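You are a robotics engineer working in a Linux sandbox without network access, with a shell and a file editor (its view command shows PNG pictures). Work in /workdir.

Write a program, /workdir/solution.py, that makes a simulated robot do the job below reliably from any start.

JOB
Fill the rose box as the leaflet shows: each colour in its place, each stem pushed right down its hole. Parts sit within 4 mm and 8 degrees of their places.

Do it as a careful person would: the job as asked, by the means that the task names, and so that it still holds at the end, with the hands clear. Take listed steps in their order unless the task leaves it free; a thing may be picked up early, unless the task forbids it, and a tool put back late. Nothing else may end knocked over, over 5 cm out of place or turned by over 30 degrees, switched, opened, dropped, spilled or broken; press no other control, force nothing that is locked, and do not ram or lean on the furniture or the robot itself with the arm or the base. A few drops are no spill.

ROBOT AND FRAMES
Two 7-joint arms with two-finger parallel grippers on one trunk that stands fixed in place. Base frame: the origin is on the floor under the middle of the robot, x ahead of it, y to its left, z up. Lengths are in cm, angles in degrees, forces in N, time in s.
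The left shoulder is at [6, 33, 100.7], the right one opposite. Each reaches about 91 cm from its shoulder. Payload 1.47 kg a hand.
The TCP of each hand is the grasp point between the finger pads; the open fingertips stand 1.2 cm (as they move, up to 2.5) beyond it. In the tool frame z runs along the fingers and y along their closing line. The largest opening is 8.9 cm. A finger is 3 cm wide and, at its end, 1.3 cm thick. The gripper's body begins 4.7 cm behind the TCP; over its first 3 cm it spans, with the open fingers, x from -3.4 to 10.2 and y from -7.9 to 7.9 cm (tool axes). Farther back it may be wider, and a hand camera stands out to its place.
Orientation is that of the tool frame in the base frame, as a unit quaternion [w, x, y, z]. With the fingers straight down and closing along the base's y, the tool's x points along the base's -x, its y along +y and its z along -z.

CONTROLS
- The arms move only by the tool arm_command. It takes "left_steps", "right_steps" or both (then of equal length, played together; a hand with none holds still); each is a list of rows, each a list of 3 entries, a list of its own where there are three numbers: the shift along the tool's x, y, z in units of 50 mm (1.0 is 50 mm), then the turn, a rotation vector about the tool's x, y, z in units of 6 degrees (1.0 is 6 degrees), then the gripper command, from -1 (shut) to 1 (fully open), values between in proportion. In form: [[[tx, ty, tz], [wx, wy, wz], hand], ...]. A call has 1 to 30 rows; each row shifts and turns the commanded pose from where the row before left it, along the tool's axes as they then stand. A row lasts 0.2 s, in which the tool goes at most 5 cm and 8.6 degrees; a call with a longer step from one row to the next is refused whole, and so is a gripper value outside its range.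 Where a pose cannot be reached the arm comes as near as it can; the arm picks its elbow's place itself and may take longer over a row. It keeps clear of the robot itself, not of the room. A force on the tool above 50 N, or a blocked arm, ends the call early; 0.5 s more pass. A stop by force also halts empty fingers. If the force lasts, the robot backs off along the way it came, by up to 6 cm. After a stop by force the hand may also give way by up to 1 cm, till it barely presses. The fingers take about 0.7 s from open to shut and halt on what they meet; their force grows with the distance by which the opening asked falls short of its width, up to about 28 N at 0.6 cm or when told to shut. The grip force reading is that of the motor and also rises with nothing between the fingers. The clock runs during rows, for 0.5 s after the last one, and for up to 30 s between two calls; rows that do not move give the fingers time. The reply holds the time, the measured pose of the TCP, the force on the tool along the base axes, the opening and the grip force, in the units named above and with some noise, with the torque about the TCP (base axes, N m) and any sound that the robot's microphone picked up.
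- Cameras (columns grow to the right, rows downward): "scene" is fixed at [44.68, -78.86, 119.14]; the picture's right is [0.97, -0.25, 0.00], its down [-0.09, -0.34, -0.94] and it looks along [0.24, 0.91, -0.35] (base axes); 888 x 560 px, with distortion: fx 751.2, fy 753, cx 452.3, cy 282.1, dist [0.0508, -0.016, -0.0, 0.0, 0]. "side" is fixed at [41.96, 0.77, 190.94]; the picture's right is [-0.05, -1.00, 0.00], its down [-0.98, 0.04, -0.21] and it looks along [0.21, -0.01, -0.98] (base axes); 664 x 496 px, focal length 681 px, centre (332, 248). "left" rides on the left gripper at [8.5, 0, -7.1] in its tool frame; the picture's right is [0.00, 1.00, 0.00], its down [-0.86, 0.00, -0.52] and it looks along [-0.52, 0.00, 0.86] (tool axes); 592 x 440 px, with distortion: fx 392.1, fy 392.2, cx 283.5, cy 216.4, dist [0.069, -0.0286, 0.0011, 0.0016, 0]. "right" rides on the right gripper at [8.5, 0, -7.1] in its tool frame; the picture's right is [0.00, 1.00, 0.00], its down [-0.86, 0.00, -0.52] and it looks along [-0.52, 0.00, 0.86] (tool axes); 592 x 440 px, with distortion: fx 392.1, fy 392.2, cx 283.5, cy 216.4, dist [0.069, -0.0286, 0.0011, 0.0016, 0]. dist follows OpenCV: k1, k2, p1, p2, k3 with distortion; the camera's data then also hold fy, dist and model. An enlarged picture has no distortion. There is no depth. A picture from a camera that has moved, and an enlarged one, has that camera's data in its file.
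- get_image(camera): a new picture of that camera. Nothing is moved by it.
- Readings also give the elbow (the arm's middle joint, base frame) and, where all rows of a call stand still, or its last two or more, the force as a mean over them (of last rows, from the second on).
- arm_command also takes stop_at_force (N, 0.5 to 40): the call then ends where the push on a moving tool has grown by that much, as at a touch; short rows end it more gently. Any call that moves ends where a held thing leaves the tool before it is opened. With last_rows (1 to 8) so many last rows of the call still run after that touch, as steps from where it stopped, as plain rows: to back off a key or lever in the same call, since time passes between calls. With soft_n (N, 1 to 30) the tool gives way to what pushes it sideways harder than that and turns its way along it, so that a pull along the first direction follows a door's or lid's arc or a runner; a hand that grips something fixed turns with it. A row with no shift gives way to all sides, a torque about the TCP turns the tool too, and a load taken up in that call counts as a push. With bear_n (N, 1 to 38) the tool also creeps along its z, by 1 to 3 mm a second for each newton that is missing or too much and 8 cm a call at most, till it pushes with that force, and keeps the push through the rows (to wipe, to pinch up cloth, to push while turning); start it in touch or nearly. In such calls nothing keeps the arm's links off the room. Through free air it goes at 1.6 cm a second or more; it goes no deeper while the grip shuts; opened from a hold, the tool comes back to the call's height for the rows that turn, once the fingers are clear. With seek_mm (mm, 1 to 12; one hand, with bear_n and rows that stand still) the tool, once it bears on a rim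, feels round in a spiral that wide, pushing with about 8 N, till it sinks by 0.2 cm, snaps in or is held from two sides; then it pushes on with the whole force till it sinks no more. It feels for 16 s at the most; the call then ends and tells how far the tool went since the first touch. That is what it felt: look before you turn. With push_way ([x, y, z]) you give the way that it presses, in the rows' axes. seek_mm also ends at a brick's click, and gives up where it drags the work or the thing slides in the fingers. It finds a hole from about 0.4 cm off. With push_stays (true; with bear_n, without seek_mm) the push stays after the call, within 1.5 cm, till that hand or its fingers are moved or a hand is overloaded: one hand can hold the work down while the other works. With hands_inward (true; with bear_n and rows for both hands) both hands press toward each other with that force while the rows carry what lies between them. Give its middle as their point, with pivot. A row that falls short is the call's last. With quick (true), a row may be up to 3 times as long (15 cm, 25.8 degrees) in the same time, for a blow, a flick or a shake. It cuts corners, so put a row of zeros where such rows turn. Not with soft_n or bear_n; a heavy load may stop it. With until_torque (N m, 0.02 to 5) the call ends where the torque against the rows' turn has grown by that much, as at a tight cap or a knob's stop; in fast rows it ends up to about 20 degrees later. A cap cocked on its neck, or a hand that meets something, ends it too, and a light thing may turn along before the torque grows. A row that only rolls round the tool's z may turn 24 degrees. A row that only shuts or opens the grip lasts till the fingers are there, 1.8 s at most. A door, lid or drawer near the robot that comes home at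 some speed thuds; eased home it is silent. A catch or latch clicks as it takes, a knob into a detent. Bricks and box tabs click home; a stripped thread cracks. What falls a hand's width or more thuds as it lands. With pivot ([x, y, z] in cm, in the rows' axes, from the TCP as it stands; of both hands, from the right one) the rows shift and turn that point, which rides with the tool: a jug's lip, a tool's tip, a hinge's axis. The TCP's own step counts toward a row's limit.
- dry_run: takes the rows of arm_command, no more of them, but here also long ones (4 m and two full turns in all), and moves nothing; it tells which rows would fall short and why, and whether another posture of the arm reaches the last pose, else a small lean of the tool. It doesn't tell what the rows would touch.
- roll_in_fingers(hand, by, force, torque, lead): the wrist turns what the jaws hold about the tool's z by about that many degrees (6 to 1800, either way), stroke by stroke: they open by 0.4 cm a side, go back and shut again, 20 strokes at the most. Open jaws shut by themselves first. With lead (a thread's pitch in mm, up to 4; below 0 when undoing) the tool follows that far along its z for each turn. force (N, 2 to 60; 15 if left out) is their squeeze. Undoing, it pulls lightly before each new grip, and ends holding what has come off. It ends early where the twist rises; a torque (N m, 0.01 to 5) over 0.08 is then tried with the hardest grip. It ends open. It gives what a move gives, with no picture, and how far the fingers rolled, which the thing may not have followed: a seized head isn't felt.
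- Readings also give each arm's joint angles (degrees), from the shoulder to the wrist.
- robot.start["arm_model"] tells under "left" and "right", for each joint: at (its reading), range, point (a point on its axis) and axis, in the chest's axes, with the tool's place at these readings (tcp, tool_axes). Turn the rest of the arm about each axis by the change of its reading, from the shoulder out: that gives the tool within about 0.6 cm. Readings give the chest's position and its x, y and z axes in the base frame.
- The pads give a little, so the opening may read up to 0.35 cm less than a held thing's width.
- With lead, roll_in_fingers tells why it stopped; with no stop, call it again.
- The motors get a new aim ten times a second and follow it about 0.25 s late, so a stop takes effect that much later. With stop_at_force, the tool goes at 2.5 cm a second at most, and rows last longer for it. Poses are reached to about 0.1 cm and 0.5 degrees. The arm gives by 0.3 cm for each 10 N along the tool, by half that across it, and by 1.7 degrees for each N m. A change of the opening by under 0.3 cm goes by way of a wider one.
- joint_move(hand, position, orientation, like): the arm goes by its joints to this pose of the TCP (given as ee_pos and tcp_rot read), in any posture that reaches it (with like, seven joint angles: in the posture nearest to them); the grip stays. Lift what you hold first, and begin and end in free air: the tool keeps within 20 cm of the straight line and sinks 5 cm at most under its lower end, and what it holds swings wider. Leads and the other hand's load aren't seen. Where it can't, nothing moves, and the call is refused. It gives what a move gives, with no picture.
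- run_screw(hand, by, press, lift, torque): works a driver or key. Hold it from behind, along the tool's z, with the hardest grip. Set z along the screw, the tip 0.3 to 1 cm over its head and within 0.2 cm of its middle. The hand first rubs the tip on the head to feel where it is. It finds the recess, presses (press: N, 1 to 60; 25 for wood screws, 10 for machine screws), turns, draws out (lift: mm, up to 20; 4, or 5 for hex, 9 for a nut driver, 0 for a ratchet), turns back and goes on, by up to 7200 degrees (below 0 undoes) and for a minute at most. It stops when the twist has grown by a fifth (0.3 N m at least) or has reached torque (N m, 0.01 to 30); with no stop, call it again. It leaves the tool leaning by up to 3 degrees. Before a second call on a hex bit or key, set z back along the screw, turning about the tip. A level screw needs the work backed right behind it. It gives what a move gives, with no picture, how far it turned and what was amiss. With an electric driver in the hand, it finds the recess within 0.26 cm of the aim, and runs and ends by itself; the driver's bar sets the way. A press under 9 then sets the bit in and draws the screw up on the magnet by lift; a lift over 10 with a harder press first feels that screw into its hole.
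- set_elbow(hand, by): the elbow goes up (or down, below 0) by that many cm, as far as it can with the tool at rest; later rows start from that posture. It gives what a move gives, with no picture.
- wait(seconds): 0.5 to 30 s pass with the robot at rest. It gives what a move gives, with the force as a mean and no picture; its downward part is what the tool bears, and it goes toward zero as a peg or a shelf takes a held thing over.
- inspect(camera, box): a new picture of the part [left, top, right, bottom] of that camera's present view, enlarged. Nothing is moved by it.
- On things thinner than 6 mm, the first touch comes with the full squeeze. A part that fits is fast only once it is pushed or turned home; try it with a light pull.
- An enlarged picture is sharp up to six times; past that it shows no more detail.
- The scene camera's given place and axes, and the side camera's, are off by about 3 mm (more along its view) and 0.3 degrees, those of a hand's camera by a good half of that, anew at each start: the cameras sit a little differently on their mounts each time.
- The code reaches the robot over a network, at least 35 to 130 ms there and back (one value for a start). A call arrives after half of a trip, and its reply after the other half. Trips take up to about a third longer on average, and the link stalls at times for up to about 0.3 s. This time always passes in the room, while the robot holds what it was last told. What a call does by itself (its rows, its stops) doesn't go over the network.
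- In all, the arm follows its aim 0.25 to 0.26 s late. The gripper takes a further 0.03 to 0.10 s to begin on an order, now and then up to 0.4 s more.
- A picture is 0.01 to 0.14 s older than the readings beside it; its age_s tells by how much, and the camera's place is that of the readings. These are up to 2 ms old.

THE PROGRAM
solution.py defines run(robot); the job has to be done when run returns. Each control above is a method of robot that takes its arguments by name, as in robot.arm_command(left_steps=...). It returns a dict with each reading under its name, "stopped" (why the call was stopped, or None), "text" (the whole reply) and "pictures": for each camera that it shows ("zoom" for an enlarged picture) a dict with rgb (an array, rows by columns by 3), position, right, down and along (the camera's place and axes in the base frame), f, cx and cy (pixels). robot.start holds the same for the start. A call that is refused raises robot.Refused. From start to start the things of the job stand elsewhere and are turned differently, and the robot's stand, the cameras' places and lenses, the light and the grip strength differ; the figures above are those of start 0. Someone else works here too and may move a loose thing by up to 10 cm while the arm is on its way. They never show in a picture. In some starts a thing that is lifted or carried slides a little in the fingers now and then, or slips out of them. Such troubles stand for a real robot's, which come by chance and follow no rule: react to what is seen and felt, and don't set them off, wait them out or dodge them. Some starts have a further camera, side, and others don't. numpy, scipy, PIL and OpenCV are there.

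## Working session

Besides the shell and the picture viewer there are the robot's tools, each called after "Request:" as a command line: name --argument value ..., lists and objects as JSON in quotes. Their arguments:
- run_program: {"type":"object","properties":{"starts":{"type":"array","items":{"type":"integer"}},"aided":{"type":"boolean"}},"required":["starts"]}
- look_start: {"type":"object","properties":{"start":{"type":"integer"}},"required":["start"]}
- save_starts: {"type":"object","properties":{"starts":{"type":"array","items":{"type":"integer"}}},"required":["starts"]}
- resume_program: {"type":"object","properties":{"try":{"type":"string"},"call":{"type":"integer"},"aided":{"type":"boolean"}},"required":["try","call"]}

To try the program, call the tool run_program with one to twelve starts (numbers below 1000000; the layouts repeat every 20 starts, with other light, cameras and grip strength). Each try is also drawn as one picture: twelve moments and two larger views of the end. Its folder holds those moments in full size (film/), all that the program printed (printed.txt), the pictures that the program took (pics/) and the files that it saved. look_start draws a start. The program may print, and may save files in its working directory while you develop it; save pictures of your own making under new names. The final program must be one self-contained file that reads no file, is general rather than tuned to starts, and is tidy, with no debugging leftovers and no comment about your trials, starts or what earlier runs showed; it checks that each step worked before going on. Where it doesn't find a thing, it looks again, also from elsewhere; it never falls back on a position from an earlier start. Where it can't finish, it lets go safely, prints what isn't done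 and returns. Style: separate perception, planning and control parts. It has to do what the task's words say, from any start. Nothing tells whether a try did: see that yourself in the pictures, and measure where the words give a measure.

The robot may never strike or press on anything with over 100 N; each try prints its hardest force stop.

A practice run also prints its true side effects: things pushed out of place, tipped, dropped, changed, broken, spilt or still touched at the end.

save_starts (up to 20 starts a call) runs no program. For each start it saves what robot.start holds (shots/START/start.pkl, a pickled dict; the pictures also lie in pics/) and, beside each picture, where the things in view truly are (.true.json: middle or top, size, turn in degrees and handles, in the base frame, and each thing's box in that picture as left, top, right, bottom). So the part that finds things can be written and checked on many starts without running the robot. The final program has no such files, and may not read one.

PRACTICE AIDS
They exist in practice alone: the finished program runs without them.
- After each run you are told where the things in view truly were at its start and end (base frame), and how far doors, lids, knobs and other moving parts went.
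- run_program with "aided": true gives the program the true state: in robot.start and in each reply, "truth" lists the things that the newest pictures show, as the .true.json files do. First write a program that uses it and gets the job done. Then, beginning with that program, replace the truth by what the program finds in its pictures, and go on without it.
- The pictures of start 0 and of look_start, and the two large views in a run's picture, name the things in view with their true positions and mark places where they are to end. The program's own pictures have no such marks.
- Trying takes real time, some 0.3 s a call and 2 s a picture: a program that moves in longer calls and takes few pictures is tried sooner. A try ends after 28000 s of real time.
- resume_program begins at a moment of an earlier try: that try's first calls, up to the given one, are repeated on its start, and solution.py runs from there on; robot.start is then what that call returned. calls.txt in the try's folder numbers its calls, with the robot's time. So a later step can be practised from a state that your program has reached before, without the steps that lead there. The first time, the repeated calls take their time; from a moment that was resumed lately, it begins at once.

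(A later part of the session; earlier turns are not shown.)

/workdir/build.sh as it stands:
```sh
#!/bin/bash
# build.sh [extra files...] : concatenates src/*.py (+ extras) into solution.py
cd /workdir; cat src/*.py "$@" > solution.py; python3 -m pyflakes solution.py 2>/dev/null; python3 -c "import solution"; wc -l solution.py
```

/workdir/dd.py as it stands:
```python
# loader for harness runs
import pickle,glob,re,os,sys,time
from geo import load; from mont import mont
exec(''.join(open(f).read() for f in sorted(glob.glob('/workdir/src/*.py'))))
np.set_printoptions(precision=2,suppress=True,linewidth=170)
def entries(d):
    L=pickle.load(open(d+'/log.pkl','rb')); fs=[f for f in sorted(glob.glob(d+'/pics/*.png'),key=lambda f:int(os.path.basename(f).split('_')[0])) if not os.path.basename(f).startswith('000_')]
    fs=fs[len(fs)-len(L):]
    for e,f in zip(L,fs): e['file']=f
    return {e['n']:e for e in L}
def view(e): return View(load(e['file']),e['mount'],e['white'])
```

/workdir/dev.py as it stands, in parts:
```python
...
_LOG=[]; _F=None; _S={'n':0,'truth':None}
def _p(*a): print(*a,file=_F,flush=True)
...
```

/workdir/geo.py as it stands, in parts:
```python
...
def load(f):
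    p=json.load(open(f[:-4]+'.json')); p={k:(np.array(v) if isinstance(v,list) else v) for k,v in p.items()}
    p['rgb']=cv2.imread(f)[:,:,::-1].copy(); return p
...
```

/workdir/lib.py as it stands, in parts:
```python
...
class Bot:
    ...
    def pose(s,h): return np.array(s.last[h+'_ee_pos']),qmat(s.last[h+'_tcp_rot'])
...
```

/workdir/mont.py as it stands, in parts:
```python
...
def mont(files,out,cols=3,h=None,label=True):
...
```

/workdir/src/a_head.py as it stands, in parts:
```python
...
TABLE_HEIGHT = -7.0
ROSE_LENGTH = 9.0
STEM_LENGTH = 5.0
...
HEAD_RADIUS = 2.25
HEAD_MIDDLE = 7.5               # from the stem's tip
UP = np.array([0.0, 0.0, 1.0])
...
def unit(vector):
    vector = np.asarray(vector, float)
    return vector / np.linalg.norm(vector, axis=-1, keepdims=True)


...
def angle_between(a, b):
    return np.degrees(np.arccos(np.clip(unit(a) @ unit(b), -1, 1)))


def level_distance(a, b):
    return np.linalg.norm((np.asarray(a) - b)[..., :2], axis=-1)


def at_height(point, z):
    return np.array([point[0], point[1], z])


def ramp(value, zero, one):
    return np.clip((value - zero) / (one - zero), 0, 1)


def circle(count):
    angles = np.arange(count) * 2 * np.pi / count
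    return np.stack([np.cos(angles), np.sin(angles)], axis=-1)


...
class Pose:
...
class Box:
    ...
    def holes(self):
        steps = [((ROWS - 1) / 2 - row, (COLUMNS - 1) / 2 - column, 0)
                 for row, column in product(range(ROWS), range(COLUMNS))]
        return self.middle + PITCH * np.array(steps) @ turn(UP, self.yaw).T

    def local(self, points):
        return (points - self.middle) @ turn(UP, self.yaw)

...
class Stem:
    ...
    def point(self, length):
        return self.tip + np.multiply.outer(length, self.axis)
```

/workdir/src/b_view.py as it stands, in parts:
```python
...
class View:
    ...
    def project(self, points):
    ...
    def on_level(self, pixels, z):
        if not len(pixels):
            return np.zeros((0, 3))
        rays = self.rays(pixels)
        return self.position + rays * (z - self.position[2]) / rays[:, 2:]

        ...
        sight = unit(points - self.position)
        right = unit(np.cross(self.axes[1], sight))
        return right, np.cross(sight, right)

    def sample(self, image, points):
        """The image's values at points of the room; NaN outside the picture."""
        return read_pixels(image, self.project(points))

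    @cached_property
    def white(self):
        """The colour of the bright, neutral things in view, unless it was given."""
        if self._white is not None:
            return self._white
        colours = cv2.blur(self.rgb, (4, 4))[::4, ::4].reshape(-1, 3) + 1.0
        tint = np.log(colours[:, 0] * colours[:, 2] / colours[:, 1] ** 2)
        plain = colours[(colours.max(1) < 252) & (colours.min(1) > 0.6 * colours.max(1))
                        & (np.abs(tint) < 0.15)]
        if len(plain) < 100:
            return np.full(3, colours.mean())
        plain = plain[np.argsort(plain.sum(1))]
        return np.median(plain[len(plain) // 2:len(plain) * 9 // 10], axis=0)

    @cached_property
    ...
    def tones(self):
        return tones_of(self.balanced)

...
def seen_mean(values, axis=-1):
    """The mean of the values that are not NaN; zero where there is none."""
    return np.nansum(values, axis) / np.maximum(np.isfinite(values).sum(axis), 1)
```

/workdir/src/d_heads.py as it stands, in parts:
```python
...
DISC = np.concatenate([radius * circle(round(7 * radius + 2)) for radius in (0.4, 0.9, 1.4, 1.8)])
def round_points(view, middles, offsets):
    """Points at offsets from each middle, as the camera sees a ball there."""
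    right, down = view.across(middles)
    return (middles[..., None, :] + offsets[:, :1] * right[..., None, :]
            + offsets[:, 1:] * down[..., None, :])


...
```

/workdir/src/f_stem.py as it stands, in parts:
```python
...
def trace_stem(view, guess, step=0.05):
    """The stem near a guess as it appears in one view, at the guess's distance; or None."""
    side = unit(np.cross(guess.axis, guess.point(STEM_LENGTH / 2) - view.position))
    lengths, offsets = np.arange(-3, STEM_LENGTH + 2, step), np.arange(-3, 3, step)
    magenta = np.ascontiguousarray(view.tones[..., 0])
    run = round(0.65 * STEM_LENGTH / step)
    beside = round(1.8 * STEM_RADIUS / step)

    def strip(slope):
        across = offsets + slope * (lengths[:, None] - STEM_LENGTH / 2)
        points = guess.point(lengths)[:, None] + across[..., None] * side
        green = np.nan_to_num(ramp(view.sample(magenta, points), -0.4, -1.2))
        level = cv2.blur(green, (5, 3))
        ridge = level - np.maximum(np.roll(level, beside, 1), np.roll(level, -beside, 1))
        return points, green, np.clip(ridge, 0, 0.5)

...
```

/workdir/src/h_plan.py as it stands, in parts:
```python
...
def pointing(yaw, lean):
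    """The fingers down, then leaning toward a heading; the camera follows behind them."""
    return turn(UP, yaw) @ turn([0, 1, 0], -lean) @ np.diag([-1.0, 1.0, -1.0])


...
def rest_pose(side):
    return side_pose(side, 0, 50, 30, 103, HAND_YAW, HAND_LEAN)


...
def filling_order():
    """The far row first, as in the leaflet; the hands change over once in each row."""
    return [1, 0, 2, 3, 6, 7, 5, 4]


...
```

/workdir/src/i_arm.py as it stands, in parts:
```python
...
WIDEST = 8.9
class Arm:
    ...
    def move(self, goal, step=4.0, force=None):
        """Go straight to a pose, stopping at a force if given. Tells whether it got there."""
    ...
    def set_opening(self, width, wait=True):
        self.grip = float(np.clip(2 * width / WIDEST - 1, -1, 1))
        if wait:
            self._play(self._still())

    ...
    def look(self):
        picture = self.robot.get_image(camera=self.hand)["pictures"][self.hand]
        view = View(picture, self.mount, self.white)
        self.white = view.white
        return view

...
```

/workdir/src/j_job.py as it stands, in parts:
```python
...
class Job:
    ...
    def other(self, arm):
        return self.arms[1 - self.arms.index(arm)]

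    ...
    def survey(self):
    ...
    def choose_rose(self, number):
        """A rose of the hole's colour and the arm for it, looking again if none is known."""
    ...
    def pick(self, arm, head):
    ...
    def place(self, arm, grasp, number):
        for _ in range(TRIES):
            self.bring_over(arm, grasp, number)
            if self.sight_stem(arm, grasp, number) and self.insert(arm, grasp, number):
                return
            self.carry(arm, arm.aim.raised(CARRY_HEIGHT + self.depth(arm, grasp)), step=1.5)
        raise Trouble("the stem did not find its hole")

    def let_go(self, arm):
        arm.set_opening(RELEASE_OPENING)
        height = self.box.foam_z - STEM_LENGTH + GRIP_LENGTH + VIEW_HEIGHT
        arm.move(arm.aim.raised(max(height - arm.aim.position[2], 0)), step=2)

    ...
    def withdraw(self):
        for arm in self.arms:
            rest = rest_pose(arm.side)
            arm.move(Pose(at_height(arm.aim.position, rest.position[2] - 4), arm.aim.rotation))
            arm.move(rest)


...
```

View /workdir/pics/m.png

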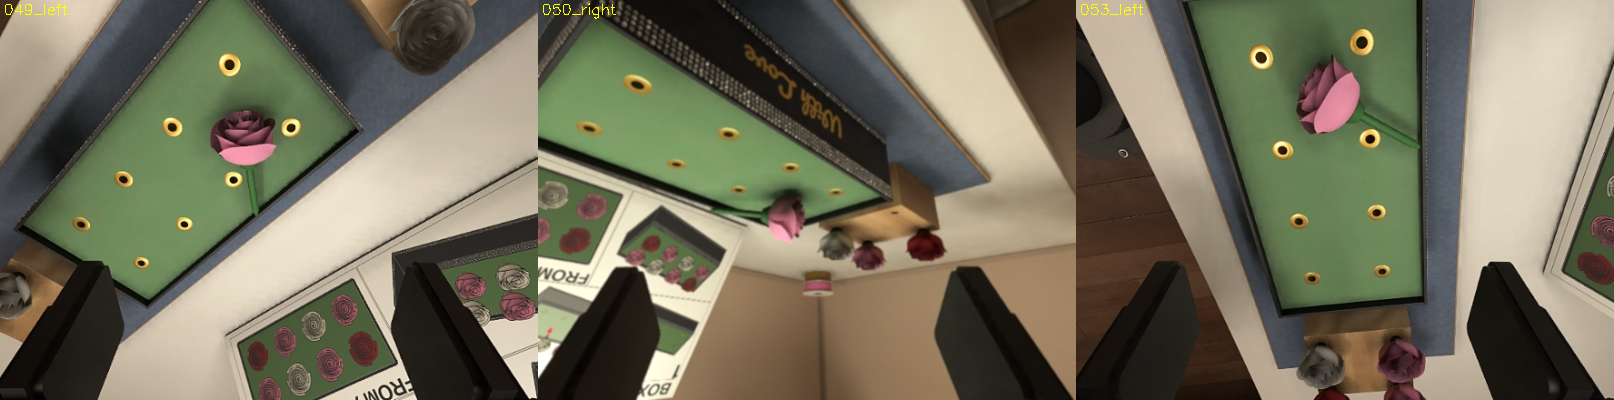

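```bash
cd /workdir && cat > x2.py <<'EOF'

_rng=None; _D={'at':None}
def _before(robot,name,k):
    if name!='arm_command' or _D['at'] is None: return
    key=_D['hand']+'_steps'
    if key not in k or k[key][0][2]!=-1 or len(k[key])<2: return
    if _D['at']>0: _D['at']-=1; return
    rows=k[key]; r=_rng.integers(len(rows)//3 if _D['first'] else 0,len(rows))
    for row in rows[r:]: row[2]=0.6
    _D['at']=None
def _run(robot):
    global _rng
    _rng=np.random.default_rng(int(abs(robot.start['left_ee_pos'][0])*1000+robot.start['pictures']['left']['f']*10))
    job=Job(robot); job.survey(); drops=set(_rng.choice(8,4,replace=False)); out=[]
    for number in filling_order():
        try:
            arm,head=job.choose_rose(number)
            if number in drops: _D.update(at=int(_rng.choice([0,1,1,2,2,3])),hand=arm.hand); _D['first']=_D['at']==0; phase=_D['at']
            else: phase=-1
            grasp=job.pick(arm,head); job.place(arm,grasp,number); job.let_go(arm)
        except Trouble as e:
            _D['at']=None
            if 'slipped' not in str(e): _p('SKIP',e); job.let_go(arm); continue
            at=arm.pose.position.copy(); arm.set_opening(WIDEST); robot.wait(seconds=2)
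            arm.move(Pose(at_height(at,100),arm.aim.rotation)); o=job.other(arm); o.move(rest_pose(o.side))
            ns=[]
            def shot(P,yaw,lean,d):
                R=pointing(-arm.side*yaw,lean); p=P-d*R[:,2]; p[2]=max(p[2],93); arm.move(Pose(p,R)); v=arm.look(); ns.append(v.picture['_n']); return _S['truth']
            T=shot(at_height(at,81),47,10,26)+shot(at_height(at,81)-[3,0,0],100,5,24)+robot.get_image(camera='scene').get('truth',[])
            _LOG.pop() ; _LOG.append(dict(n=-_S['n']))
            known=[h.middle for h in job.stock[arm.hand]+job.stock[o.hand]]+[x['true'] for x in out if x['true'] is not None]
            T=[t for t in T if t['name']==head.colour+' rose' and all(level_distance(t['centre'],k)>.6 for k in known) and not(t['tilt']<3 and abs(t['centre'][2]-80.5)<.2 and level_distance(t['centre'],job.box.holes[number])>1)]
            t=T[0] if T else None
            out.append(dict(number=number,hand=arm.hand,colour=head.colour,at=at,phase=phase,true=t and np.array(t['centre']),t=t,ns=ns,stock=[(h.middle,h.colour) for h in job.stock[arm.hand]+job.stock[o.hand]]))
            _p('DROP',number,head.colour,phase,np.round(job.box.local(at),1),t and (np.round(job.box.local(np.array(t['centre'])),1),t['tilt']))
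            if t and t['tilt']>5:
                P=np.array(t['centre'])
                shot(P,47,15,17); shot(P,100,10,17); shot(P,150,0,17); arm.move(Pose(arm.aim.position,pointing(-arm.side*60,10)))
    _pk.dump(out,open('drops.pkl','wb'))
    job.withdraw()
EOF
./build.sh dev.py x2.py
```

```text
1086 solution.py
```

Request:
run_program --starts '[0,3,4,5,6,8,9,10,11,12]' --aided true

```text
start 0: the program ran to its end; ended at 266 s after 204 calls; force stops 0; side effects: roses on the floor; picture: runs/013_start0/film.png
truly, at the start (base frame, cm): rose box middle [66.6, -0.2, 78.3], turned -92.0 degrees; red rose middle [61.5, -27.5, 79.7], turned -92.0 degrees; pink rose middle [63.3, 19.9, 79.7], turned -92.0 degrees; white rose middle [71.3, 19.6, 79.7], turned -92.0 degrees; pink rose middle [69.8, -20.3, 79.7], turned -92.0 degrees; pink rose middle [71.6, 27.1, 79.7], turned -92.0 degrees; white rose middle [61.8, -20.0, 79.7], turned -92.0 degrees; pink rose middle [69.5, -27.8, 79.7], turned -92.0 degrees; red rose middle [63.6, 27.4, 79.7], turned -92.0 degrees; flower stand middle [65.7, -23.9, 77.5], turned -92.0 degrees; rose box project board middle [66.6, -0.2, 74.4], turned -92.0 degrees
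truly, at the end (base frame, cm): rose box middle [66.6, -0.2, 78.3], turned -92.0 degrees; red rose middle [63.1, -9.6, 80.5], turned -95.0 degrees; pink rose middle [70.0, 2.9, 80.5], turned -92.0 degrees; white rose middle [63.5, 3.1, 80.5], turned -92.0 degrees; pink rose middle [69.5, -10.0, 80.5], turned -92.0 degrees; pink rose middle [70.8, 27.9, 83.1], turned -99.0 degrees; white rose middle [-15.0, -75.8, 1.8], turned -123.0 degrees; pink rose middle [63.3, -3.3, 80.5], turned -92.0 degrees; red rose middle [70.2, 9.3, 80.5], turned -91.0 degrees; flower stand middle [65.7, -23.9, 77.5], turned -92.0 degrees; flower stand middle [67.5, 23.5, 77.5], turned -92.0 degrees; rose box project board middle [66.6, -0.2, 74.4], turned -92.0 degrees

start 3: the program ran to its end; ended at 269 s after 198 calls; force stops 0; side effects: none; picture: runs/013_start3/film.png
truly, at the start (base frame, cm): rose box middle [65.7, 0.1, 78.3], turned -90.0 degrees; red rose middle [61.9, -27.4, 79.7], turned -90.0 degrees; pink rose middle [61.6, 20.1, 79.7], turned -90.0 degrees; white rose middle [69.6, 20.2, 79.7], turned -90.0 degrees; pink rose middle [69.8, -19.8, 79.7], turned -90.0 degrees; pink rose middle [69.6, 27.7, 79.7], turned -90.0 degrees; white rose middle [61.8, -19.9, 79.7], turned -90.0 degrees; pink rose middle [69.9, -27.3, 79.7], turned -90.0 degrees; red rose middle [61.6, 27.6, 79.7], turned -90.0 degrees
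truly, at the end (base frame, cm): rose box middle [65.7, 0.2, 78.3], turned -90.0 degrees; red rose middle [62.5, -9.5, 80.5], turned -90.0 degrees; pink rose middle [68.9, 3.4, 80.5], turned -90.0 degrees; white rose middle [62.5, 3.3, 80.5], turned -90.0 degrees; pink rose middle [68.9, -9.4, 80.5], turned -91.0 degrees; pink rose middle [62.5, 9.8, 80.5], turned -90.0 degrees; white rose middle [68.9, -3.0, 80.5], turned -92.0 degrees; pink rose middle [62.5, -3.0, 80.5], turned -91.0 degrees; red rose middle [68.8, 9.8, 80.5], turned -90.0 degrees; flower stand middle [65.6, 23.9, 77.5], turned -90.0 degrees; flower stand middle [65.9, -23.6, 77.5], turned -90.0 degrees; rose box project board middle [65.7, 0.1, 74.4], turned -90.0 degrees

start 4: the program ran to its end; ended at 208 s after 176 calls; force stops 0; side effects: roses is still touched; picture: runs/013_start4/film.png
truly, at the start (base frame, cm): rose box middle [67.4, -1.1, 78.3], turned -90.0 degrees; red rose middle [63.3, -28.6, 79.7], turned -90.0 degrees; pink rose middle [63.5, 18.9, 79.7], turned -90.0 degrees; white rose middle [71.5, 18.9, 79.7], turned -90.0 degrees; pink rose middle [71.3, -21.1, 79.7], turned -90.0 degrees; pink rose middle [71.5, 26.4, 79.7], turned -90.0 degrees; white rose middle [63.3, -21.1, 79.7], turned -90.0 degrees; pink rose middle [71.3, -28.6, 79.7], turned -90.0 degrees; red rose middle [63.5, 26.4, 79.7], turned -90.0 degrees; flower stand middle [67.5, 22.7, 77.5], turned -90.0 degrees; rose box project board middle [67.4, -1.1, 74.4], turned -90.0 degrees
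truly, at the end (base frame, cm): rose box middle [67.4, -1.1, 78.3], turned -90.0 degrees; red rose middle [66.2, -13.5, 84.7], turned -98.0 degrees; pink rose middle [70.2, -10.2, 85.2], turned 73.0 degrees; white rose middle [71.5, 18.9, 79.7], turned -90.0 degrees; pink rose middle [91.1, -8.5, 75.8], turned 22.0 degrees; pink rose middle [71.5, 26.4, 79.7], turned -90.0 degrees; white rose middle [70.6, -4.3, 80.5], turned -90.0 degrees; pink rose middle [62.8, -11.2, 85.2], turned -27.0 degrees; red rose middle [70.7, 8.5, 80.5], turned -90.0 degrees; flower stand middle [67.3, -24.8, 77.5], turned -90.0 degrees; rose box project board middle [67.4, -1.1, 74.4], turned -90.0 degrees; flower stand middle [67.5, 22.7, 77.5], turned -90.0 degrees; rose box leaflet middle [102.0, -0.1, 87.3], turned -90.0 degrees
solution.py:47: RuntimeWarning: invalid value encountered in divide
  return vector / np.linalg.norm(vector, axis=-1, keepdims=True)
   ~~~~~~~~~~~~^^^^^^^^^^^^^^^^^^^^^^^^^^
  File "solution.py", line 60, in turn_between
    return Rotation.align_vectors([end], [start])[0].as_matrix()
           ~~~~~~~~~~~~~~~~~~~~~~^^^^^^^^^^^^^^^^
  File "scipy/spatial/transform/_rotation.pyx", line 3592, in scipy.spatial.transform._rotation.Rotation.align_vectors
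  File "scipy/spatial/transform/_rotation.pyx", line 2692, in scipy.spatial.transform._rotation.Rotation.__mul__
  File "scipy/spatial/transform/_rotation.pyx", line 870, in scipy.spatial.transform._rotation.Rotation.__init__
ValueError: Found zero norm quaternions in `quat`.

start 5: the program ran to its end; ended at 268 s after 201 calls; force stops 0; side effects: none; picture: runs/013_start5/film.png
truly, at the start (base frame, cm): rose box middle [67.2, 0.2, 78.3], turned -90.0 degrees; red rose middle [63.1, -27.3, 79.7], turned -90.0 degrees; pink rose middle [63.4, 20.2, 79.7], turned -90.0 degrees; white rose middle [71.4, 20.2, 79.7], turned -90.0 degrees; pink rose middle [71.1, -19.8, 79.7], turned -90.0 degrees; pink rose middle [71.4, 27.7, 79.7], turned -90.0 degrees; white rose middle [63.1, -19.8, 79.7], turned -90.0 degrees; pink rose middle [71.1, -27.3, 79.7], turned -90.0 degrees; red rose middle [63.4, 27.7, 79.7], turned -90.0 degrees; flower stand middle [67.4, 23.9, 77.5], turned -90.0 degrees
truly, at the end (base frame, cm): rose box middle [67.3, 0.2, 78.3], turned -90.0 degrees; red rose middle [63.1, -27.3, 79.7], turned -97.0 degrees; pink rose middle [70.5, 3.4, 80.5], turned -93.0 degrees; white rose middle [64.1, 3.3, 80.5], turned -90.0 degrees; pink rose middle [70.5, -9.4, 80.5], turned -91.0 degrees; pink rose middle [61.2, 15.9, 79.3], turned 53.0 degrees; white rose middle [70.5, -3.0, 80.5], turned -91.0 degrees; pink rose middle [64.0, -3.0, 80.5], turned -90.0 degrees; red rose middle [79.7, 42.0, 75.8], turned -26.0 degrees; flower stand middle [67.1, -23.6, 77.5], turned -90.0 degrees; flower stand middle [67.4, 23.9, 77.5], turned -90.0 degrees; rose box project board middle [67.2, 0.2, 74.4], turned -90.0 degrees

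start 6: the program ran to its end; ended at 272 s after 214 calls; force stops 0; side effects: none; picture: runs/013_start6/film.png
truly, at the start (base frame, cm): rose box middle [64.8, 0.2, 78.3], turned -90.0 degrees; red rose middle [60.8, -27.3, 79.7], turned -90.0 degrees; pink rose middle [60.8, 20.2, 79.7], turned -90.0 degrees; white rose middle [68.8, 20.2, 79.7], turned -90.0 degrees; pink rose middle [68.8, -19.8, 79.7], turned -90.0 degrees; pink rose middle [68.8, 27.7, 79.7], turned -90.0 degrees; white rose middle [60.8, -19.8, 79.7], turned -90.0 degrees; pink rose middle [68.8, -27.3, 79.7], turned -90.0 degrees; red rose middle [60.8, 27.7, 79.7], turned -90.0 degrees
truly, at the end (base frame, cm): rose box middle [64.8, 0.2, 78.3], turned -90.0 degrees; red rose middle [60.7, -27.3, 79.7], turned -92.0 degrees; pink rose middle [64.2, -0.1, 85.5], turned 76.0 degrees; white rose middle [68.1, -3.0, 80.5], turned -88.0 degrees; pink rose middle [68.1, -9.5, 80.5], turned -91.0 degrees; pink rose middle [61.7, 9.7, 80.5], turned -86.0 degrees; white rose middle [60.8, -19.8, 79.7], turned -90.0 degrees; pink rose middle [61.1, -4.9, 82.8], turned -12.0 degrees; red rose middle [68.1, 9.8, 80.5], turned -90.0 degrees; flower stand middle [64.8, -23.5, 77.5], turned -90.0 degrees; flower stand middle [64.8, 23.9, 77.5], turned -90.0 degrees; rose box project board middle [64.8, 0.2, 74.4], turned -90.0 degrees

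start 8: the program ran to its end; ended at 250 s after 188 calls; force stops 0; side effects: none; picture: runs/013_start8/film.png
truly, at the start (base frame, cm): rose box middle [67.1, -0.6, 78.3], turned -92.0 degrees; red rose middle [62.1, -28.0, 79.7], turned -92.0 degrees; pink rose middle [63.7, 19.5, 79.7], turned -92.0 degrees; white rose middle [71.7, 19.2, 79.7], turned -92.0 degrees; pink rose middle [70.4, -20.7, 79.7], turned -92.0 degrees; pink rose middle [72.0, 26.7, 79.7], turned -92.0 degrees; white rose middle [62.4, -20.5, 79.7], turned -92.0 degrees; pink rose middle [70.1, -28.2, 79.7], turned -92.0 degrees; red rose middle [64.0, 27.0, 79.7], turned -92.0 degrees
truly, at the end (base frame, cm): rose box middle [67.0, -0.6, 78.3], turned -92.0 degrees; red rose middle [63.5, -10.1, 80.5], turned -92.0 degrees; pink rose middle [70.3, 2.5, 80.5], turned -90.0 degrees; white rose middle [64.0, 2.7, 80.5], turned -88.0 degrees; pink rose middle [70.4, -20.8, 79.7], turned -105.0 degrees; pink rose middle [64.2, 9.1, 80.5], turned -93.0 degrees; white rose middle [62.3, -20.4, 79.7], turned -93.0 degrees; pink rose middle [63.7, -3.7, 80.5], turned -93.0 degrees; red rose middle [70.6, 8.9, 80.5], turned -92.0 degrees; flower stand middle [66.2, -24.3, 77.5], turned -92.0 degrees; flower stand middle [67.9, 23.1, 77.5], turned -92.0 degrees; rose box project board middle [67.1, -0.6, 74.4], turned -92.0 degrees

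start 9: the program ran to its end; ended at 262 s after 201 calls; force stops 0; side effects: none; picture: runs/013_start9/film.png
truly, at the start (base frame, cm): rose box middle [70.5, 0.1, 78.3], turned -94.0 degrees; red rose middle [64.8, -27.1, 79.7], turned -94.0 degrees; pink rose middle [67.8, 20.3, 79.7], turned -94.0 degrees; white rose middle [75.8, 19.8, 79.7], turned -94.0 degrees; pink rose middle [73.2, -20.2, 79.7], turned -94.0 degrees; pink rose middle [76.3, 27.2, 79.7], turned -94.0 degrees; white rose middle [65.2, -19.6, 79.7], turned -94.0 degrees; pink rose middle [72.7, -27.6, 79.7], turned -94.0 degrees; red rose middle [68.3, 27.8, 79.7], turned -94.0 degrees; flower stand middle [72.0, 23.8, 77.5], turned -94.0 degrees
truly, at the end (base frame, cm): rose box middle [70.5, 0.0, 78.3], turned -94.0 degrees; red rose middle [66.7, -9.4, 80.5], turned -94.0 degrees; pink rose middle [74.0, 3.0, 80.5], turned -95.0 degrees; white rose middle [67.5, 3.4, 80.5], turned -91.0 degrees; pink rose middle [73.2, -20.2, 79.7], turned -98.0 degrees; pink rose middle [89.6, 66.3, 75.8], turned 136.0 degrees; white rose middle [73.6, -3.4, 80.5], turned -93.0 degrees; pink rose middle [67.2, -2.9, 80.5], turned -94.0 degrees; red rose middle [68.3, 27.7, 79.7], turned -88.0 degrees; flower stand middle [68.9, -23.6, 77.5], turned -94.0 degrees; flower stand middle [72.1, 23.8, 77.5], turned -94.0 degrees

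start 10: the program ran to its end; ended at 257 s after 203 calls; force stops 0; side effects: none; picture: runs/013_start10/film.png
truly, at the start (base frame, cm): rose box middle [68.7, -0.4, 78.3], turned -94.0 degrees; red rose middle [62.7, -27.6, 79.7], turned -94.0 degrees; pink rose middle [66.2, 19.8, 79.7], turned -94.0 degrees; white rose middle [74.2, 19.2, 79.7], turned -94.0 degrees; pink rose middle [71.2, -20.7, 79.7], turned -94.0 degrees; pink rose middle [74.7, 26.7, 79.7], turned -94.0 degrees; white rose middle [63.2, -20.1, 79.7], turned -94.0 degrees; pink rose middle [70.6, -28.2, 79.7], turned -94.0 degrees; red rose middle [66.7, 27.3, 79.7], turned -94.0 degrees
truly, at the end (base frame, cm): rose box middle [68.7, -0.4, 78.3], turned -94.0 degrees; red rose middle [64.8, -9.8, 80.5], turned -94.0 degrees; pink rose middle [72.2, 2.5, 80.5], turned -94.0 degrees; white rose middle [65.7, 3.0, 80.5], turned -93.0 degrees; pink rose middle [89.5, -61.4, 75.8], turned -148.0 degrees; pink rose middle [66.2, 9.4, 80.5], turned -92.0 degrees; white rose middle [71.7, -3.9, 80.5], turned -95.0 degrees; pink rose middle [65.3, -3.4, 80.5], turned -94.0 degrees; red rose middle [66.8, 27.3, 79.7], turned -93.0 degrees; flower stand middle [66.8, -24.0, 77.5], turned -94.0 degrees; flower stand middle [70.5, 23.3, 77.5], turned -94.0 degrees

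start 11: the program ran to its end; ended at 315 s after 271 calls; force stops 0; side effects: none; picture: runs/013_start11/film.png
truly, at the start (base frame, cm): rose box middle [69.6, 0.2, 78.3], turned -86.0 degrees; red rose middle [67.7, -27.6, 79.7], turned -86.0 degrees; pink rose middle [64.1, 19.8, 79.7], turned -86.0 degrees; white rose middle [72.1, 20.4, 79.7], turned -86.0 degrees; pink rose middle [75.1, -19.5, 79.7], turned -86.0 degrees; pink rose middle [71.5, 27.9, 79.7], turned -86.0 degrees; white rose middle [67.1, -20.1, 79.7], turned -86.0 degrees; pink rose middle [75.6, -27.0, 79.7], turned -86.0 degrees; red rose middle [63.5, 27.3, 79.7], turned -86.0 degrees
truly, at the end (base frame, cm): rose box middle [69.6, 0.2, 78.3], turned -86.0 degrees; red rose middle [67.1, -9.6, 80.5], turned -86.0 degrees; pink rose middle [72.5, 3.6, 80.5], turned -85.0 degrees; white rose middle [86.8, 48.4, 75.8], turned 151.0 degrees; pink rose middle [115.8, -20.6, 75.7], turned -159.0 degrees; pink rose middle [65.7, 9.5, 80.5], turned -88.0 degrees; white rose middle [85.2, -3.9, 78.2], turned 180.0 degrees; pink rose middle [65.0, -0.5, 85.5], turned 140.0 degrees; red rose middle [72.1, 10.0, 80.5], turned -87.0 degrees; flower stand middle [67.8, 23.8, 77.5], turned -86.0 degrees; flower stand middle [71.4, -23.5, 77.5], turned -86.0 degrees

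start 12: the program ran to its end; ended at 294 s after 232 calls; force stops 0; side effects: roses on the floor; picture: runs/013_start12/film.png
truly, at the start (base frame, cm): rose box middle [67.7, -0.1, 78.3], turned -86.0 degrees; red rose middle [65.8, -27.9, 79.7], turned -86.0 degrees; pink rose middle [62.2, 19.5, 79.7], turned -86.0 degrees; white rose middle [70.2, 20.1, 79.7], turned -86.0 degrees; pink rose middle [73.2, -19.8, 79.7], turned -86.0 degrees; pink rose middle [69.6, 27.6, 79.7], turned -86.0 degrees; white rose middle [65.2, -20.4, 79.7], turned -86.0 degrees; pink rose middle [73.8, -27.3, 79.7], turned -86.0 degrees; red rose middle [61.6, 27.0, 79.7], turned -86.0 degrees
truly, at the end (base frame, cm): rose box middle [67.7, -0.1, 78.3], turned -86.0 degrees; red rose middle [65.8, -27.9, 79.7], turned -88.0 degrees; pink rose middle [62.3, -7.8, 85.2], turned -7.0 degrees; white rose middle [21.7, -54.3, 1.8], turned -42.0 degrees; pink rose middle [71.7, -9.5, 80.5], turned -86.0 degrees; pink rose middle [63.8, 9.2, 80.5], turned -86.0 degrees; white rose middle [71.2, -3.0, 80.5], turned -86.0 degrees; pink rose middle [57.4, -3.8, 79.3], turned 3.0 degrees; red rose middle [60.2, 1.1, 82.8], turned 97.0 degrees; flower stand middle [65.9, 23.6, 77.5], turned -86.0 degrees; flower stand middle [69.5, -23.8, 77.5], turned -86.0 degrees; rose box project board middle [67.7, -0.1, 74.4], turned -86.0 degrees
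```

```bash
cd /workdir && grep -hE "^DROP|^SKIP" runs/013_start*/log.txt | sed 's/array//; s/  */ /g' | sort -k4,4 | cut -c1-120
```

```text
DROP 0 red 0 [-3.9 27.5 15.2] (([-3.9, 27.6, -1.4]), 0)
DROP 0 red 0 [-4. 27.4 15.2] (([-4.1, 27.6, -1.3]), 0)
DROP 2 white 0 [ -3.7 -20.1 15.1] (([ -4.2, -19.8, -1.4]), 0)
DROP 3 pink 0 [ 4. -20.1 15.1] (([ 4.1, -20. , -1.4]), 0)
DROP 3 pink 0 [ 4.1 -20. 15.1] (([ 25.1, -59.2, -5.2]), 83)
DROP 3 pink 0 [ 4.1 -20.1 15.2] (([ 4. , -19.9, -1.4]), 0)
DROP 4 pink 0 [ 4. 27.4 15.3] (([ 3.1, 28.3, 2.2]), 19)
DROP 7 red 0 [ -3.9 -27.5 15.2] (([ -3.9, -27.5, -1.2]), 0)
DROP 7 red 0 [ -4. -27.5 15.1] (([ -4.1, -27.3, -1.3]), 0)
DROP 7 red 0 [ -4. -27.5 15.2] (([ -3.9, -27.4, -1.4]), 0)
DROP 0 red 1 [ 3.2 9.7 15.1] (([12.3, 41.9, -5.1]), 83)
DROP 0 red 1 [ 3.4 9.5 15.1] (([-7.7, -1.9, 1.7]), 83)
DROP 1 pink 1 [ 3.1 3.2 15.1] (([ 1.5, -9.4, 4.3]), 142)
DROP 1 pink 1 [ 3.4 3.4 15.1] (([ 0. , -0.8, 4.5]), 180)
DROP 2 white 1 [ 3.1 -3.2 15.2] (([15.2, -5.2, -2.7]), 142)
DROP 2 white 1 [ 3.4 -3.3 14.9] (([-97.8, -86. , -79.1]), 83)
DROP 3 pink 1 [ 3.7 -9.6 15.2] (([ 44.5, -24.2, -5.2]), 82)
DROP 4 pink 1 [-3.1 9.7 14.7] (([14.7, 67.4, -5.3]), 83)
DROP 4 pink 1 [-3.3 9.7 15.2] (([-6.1, 15.7, -1.6]), 180)
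DROP 6 pink 1 [-3.4 -3.1 15.2] (([-4.7, -0.3, 4.6]), 178)
DROP 0 red 2 [ 3.2 9.7 11.3] (([ 3.3, 9.7, -0.4]), 0)
DROP 1 pink 2 [ 3.2 3.1 11.3] (([-5.8, -7. , 4.1]), 142)
DROP 1 pink 2 [ 3.2 3.2 11.2] (([ 3. , 3.4, -0.6]), 0)
DROP 1 pink 2 [ 3.2 3.2 11.2] (([ 3.1, 3.2, -0.4]), 0)
DROP 1 pink 2 [ 3.2 3.2 11.2] (([ 3.2, 3.2, -0.4]), 0)
DROP 2 white 2 [ 3.2 -3.2 11.2] (([ 3.2, -3.3, -0.4]), 0)
DROP 3 pink 2 [ 3.3 -9.6 11.2] (([ 3.1, -9.6, -0.4]), 0)
DROP 4 pink 2 [-3.1 9.6 11.2] (([-3.3, 9.7, -0.5]), 0)
DROP 4 pink 2 [-3.2 9.6 11.3] (([-3.3, 9.7, -0.5]), 0)
DROP 5 white 2 [-3.1 3.2 11.2] (([-3.2, 3.4, -0.6]), 0)
DROP 5 white 2 [-3.3 3.2 11.3] (([-49.9, -50.4, -79.3]), 83)
DROP 6 pink 2 [-3.1 -3.2 11. ] (([-0.7, -0.1, 4.5]), 180)
DROP 6 pink 2 [-3.2 -3.2 11.2] (([-3.2, -3.2, -0.4]), 0)
DROP 6 pink 2 [-3.3 -3.1 11.1] (([ 2.9, -9. , 4.3]), 141)
DROP 7 red 2 [-3.3 -9.7 11.3] (([-3.1, -9.4, -0.4]), 0)
DROP 0 red 3 [ 3.2 9.7 10.3] (([ 3.1, 9.5, -0.4]), 0)
DROP 5 white 3 [-3. 2.9 10.4] (([-3.3, 3.2, -0.6]), 0)
DROP 5 white 3 [-3.2 3.1 10.6] (([-3.3, 3.3, -0.5]), 0)
SKIP the stem did not find its hole
SKIP the stem did not find its hole
SKIP the stem did not find its hole
SKIP no white rose was found
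```

```bash
cd /workdir && python3 - <<'EOF'
s=open('src/b_view.py').read()
s=s.replace("""    @cached_property
    def foam(self):""","""    @cached_property
    def leaf(self):
        \"\"\"How much each pixel has the deep green of a stem, from 0 to 1.\"\"\"
        return ramp(self.tones[..., 0], -0.4, -1.2).astype(np.float32)

    @cached_property
    def foam(self):""")
open('src/b_view.py','w').write(s)
s=open('src/f_stem.py').read()
s=s.replace("    magenta = np.ascontiguousarray(view.tones[..., 0])\n","").replace("np.nan_to_num(ramp(view.sample(magenta, points), -0.4, -1.2))","np.nan_to_num(view.sample(view.leaf, points))")
open('src/f_stem.py','w').write(s)
s=open('src/a_head.py').read()
s=s.replace("return self.tip + np.multiply.outer(length, self.axis)","return self.tip + np.multiply.outer(length, self.axis)")
open('src/a_head.py','w').write(s)
EOF
cat > src/g_tfallen.py <<'EOF'


# --------------------------------------------------------------------------------------------
# Perception: a rose that has fallen
# --------------------------------------------------------------------------------------------

def stem_cloud(views, low, high, random):
    """Points between two heights that are green, and narrowly so, in two views or more."""
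    narrow = [cv2.morphologyEx(view.leaf * (view.light > -3), cv2.MORPH_TOPHAT, np.ones((31, 31)))
              for view in views]
    cloud = [np.zeros((0, 3))]
    for view, green in zip(views, narrow):
        solid = cv2.morphologyEx((green > 0.4).astype(np.uint8), cv2.MORPH_OPEN, np.ones((3, 3)))
        pixels = random.permutation(np.argwhere(solid)[:, ::-1])[:1500]
        points = np.concatenate([view.on_level(pixels, z) for z in np.arange(low, high, 0.25)])
        if len(points):
            votes = sum(other.sample(image, points) > 0.4 for other, image in zip(views, narrow))
            cloud.append(points[votes >= 2])
    return np.concatenate(cloud)


def rose_scores(view, stems, colour):
    """How well a view shows a rose along each of many stems; zero where it is out of sight."""
    heads = stems.point(HEAD_MIDDLE)
    sides = unit(np.cross(stems.axis, heads - view.position))

    def green(lengths, offset=0.0):
        points = stems.point(np.array(lengths)) + offset * sides
        sight = unit(points - view.position)
        hidden = ((np.linalg.norm(np.cross(heads - points, sight), axis=-1) < 0.85 * HEAD_RADIUS)
                  & (np.sum((heads - points) * sight, axis=-1) < 0))
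        return np.where(hidden, np.nan, view.sample(view.leaf, points))

    lengths = np.linspace(0.4, STEM_LENGTH - 0.4, 12)
    inside = (green(lengths, -0.12) + green(lengths, 0.12)) / 2
    ridge = inside - np.fmax(green(lengths, -0.5), green(lengths, 0.5))
    stem = np.nan_to_num(np.clip(ridge, 0, 0.6) / 0.6, nan=0.2).mean(axis=0)
    calyx = np.nan_to_num(np.minimum(*(green([STEM_LENGTH + 0.3, STEM_LENGTH + 0.6], offset)
                                       for offset in (-0.45, 0.45))), nan=0.4).mean(axis=0)
    past_tip = seen_mean(green([-0.3, -0.7]), axis=0)
    magenta = view.sample(view.tones, round_points(view, heads, 0.8 * DISC[::3]))[..., 0]
    petals = np.abs(magenta + 0.1) < 0.35 if colour == "white" else magenta > 0.15
    return stem * (0.4 + 0.3 * calyx + 0.3 * petals.mean(axis=-1) - 0.15 * past_tip)


def find_fallen(views, colour, box):
    """The stem of a rose that lies loose in sight of several views, or None."""
    random = np.random.default_rng(0)
    cloud = stem_cloud(views, box.foam_z + TABLE_HEIGHT, box.foam_z + ROSE_LENGTH + 2, random)
    if len(cloud) < 20:
        return None
    first, second = cloud[random.integers(len(cloud), size=(2, 400000))]
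    spans = np.linalg.norm(second - first, axis=1)
    pairs = np.flatnonzero((1.5 < spans) & (spans < STEM_LENGTH))[:15000]
    if not len(pairs):
        return None
    axes = unit(second[pairs] - first[pairs])
    slack = random.uniform(0, STEM_LENGTH + 1 - spans[pairs])
    stems = Stem(first[pairs] - slack[:, None] * axes, axes)
    for spread in (0.4, 0.3, 0.2, 0.12, 0.08, 0.04, 0):
        scores = np.mean([rose_scores(view, stems, colour) for view in views], axis=0)
        best = np.repeat(np.argsort(-scores)[:30], 40)
        tips, tops = (stems.point(length)[best] + random.normal(0, spread / 2, (len(best), 3))
                      for length in (0, STEM_LENGTH))
        axes = unit(tops - tips)
        stems = Stem(tips + axes * random.normal(0, spread, (len(best), 1)), axes)
    return Stem(stems.tip[0], stems.axis[0]), scores.max()
EOF
cat > t11.py <<'EOF'
from dd import *
ims=[]
for d in sorted(glob.glob('runs/013_start*')):
    if not os.path.exists(d+'/drops.pkl'): continue
    E=entries(d)
    for x in pickle.load(open(d+'/drops.pkl','rb')):
        box=Box(*E[x['ns'][0]]['box'])
        if len(x['ns'])<5:
            r=find_fallen([view(E[n]) for n in x['ns']],x['colour'],box); print('   none',r and round(r[1],2),end=''); continue
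        if x['true'][2]<70: continue
        vs=[view(E[n]) for n in x['ns'][2:]]; t0=time.time(); r=find_fallen(vs,x['colour'],box)
        print('\n',d[9:],x['colour'],x['true'],x['t']['tilt'],r and (r[0].point(4.5)-x['true'],round(angle_between(r[0].axis,UP)),round(r[1],2)),round(time.time()-t0,1),end='')
        for v in vs[:2]:
            im=v.rgb[:,:,::-1].copy()
            if r:
                cv2.polylines(im,[np.nan_to_num(v.project(round_points(v,r[0].point(7.5),2.2*circle(30)))).astype(np.int32)],True,(0,255,255)); cv2.polylines(im,[np.nan_to_num(v.project(r[0].point(np.array([0,5.])))).astype(np.int32)],False,(0,255,255))
            c=np.clip(np.nan_to_num(v.project(x['true'])),0,[592,440]); ims.append(cv2.getRectSubPix(im,(230,230),tuple(c)))
mont(ims,'pics/m.png',8)
EOF
python3 t11.py
```

```text
   none 0.37   none 0.27
 start0 pink [70.8 27.9 83.1] 19 (array([ -1.68, -38.71,  -2.43]), 114, np.float64(0.33)) 2.2   none None
 start10 pink [ 89.5 -61.4  75.8] 83 None 0.1   none 0.37   none 0.33   none 0.38
 start11 white [85.2 -3.9 78.2] 142 (array([ 1.26,  0.59, -1.96]), 137, np.float64(0.91)) 2.9
 start11 pink [115.8 -20.6  75.7] 82 (array([-33.97,  12.02,  12.99]), 130, np.float64(0.57)) 2.7
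 start11 pink [65.  -0.5 85.5] 178 (array([ 0.11, -0.08, -0.39]), 177, np.float64(0.69)) 2.5
 start12 pink [62.4 -7.7 85.2] 142 (array([-0.01, -0.2 , -0.  ]), 145, np.float64(0.88)) 2.8
 start12 red [60.1 -2.8 82.8] 83 (array([-0.08, -0.06,  0.28]), 78, np.float64(0.87)) 2.8   none 0.67   none 0.35   none 0.39   none 0.34   none 0.37   none 0.38
 start5 red [79.7 42.  75.8] 83 (array([ 0.05, -0.17, -0.34]), 77, np.float64(0.7)) 2.9   none 0.37
 start5 pink [61.2 15.9 79.3] 180 (array([ 0.04, -0.09, -0.72]), 177, np.float64(0.78)) 2.8
 start6 pink [64.9 -0.7 85.5] 180 (array([ 0.12, -0.07, -0.26]), 177, np.float64(0.75)) 2.7
 start6 pink [64.2 -0.1 85.5] 180 (array([-3.19, -4.71, -2.67]), 81, np.float64(0.76)) 2.6   none 0.72   none 0.88   none 0.39   none 0.33   none 0.37   none 0.33   none None   none 0.34   none 0.32
 start9 pink [89.6 66.3 75.8] 83 (array([-15.82, -62.07,   5.98]), 115, np.float64(0.54)) 2.4
```

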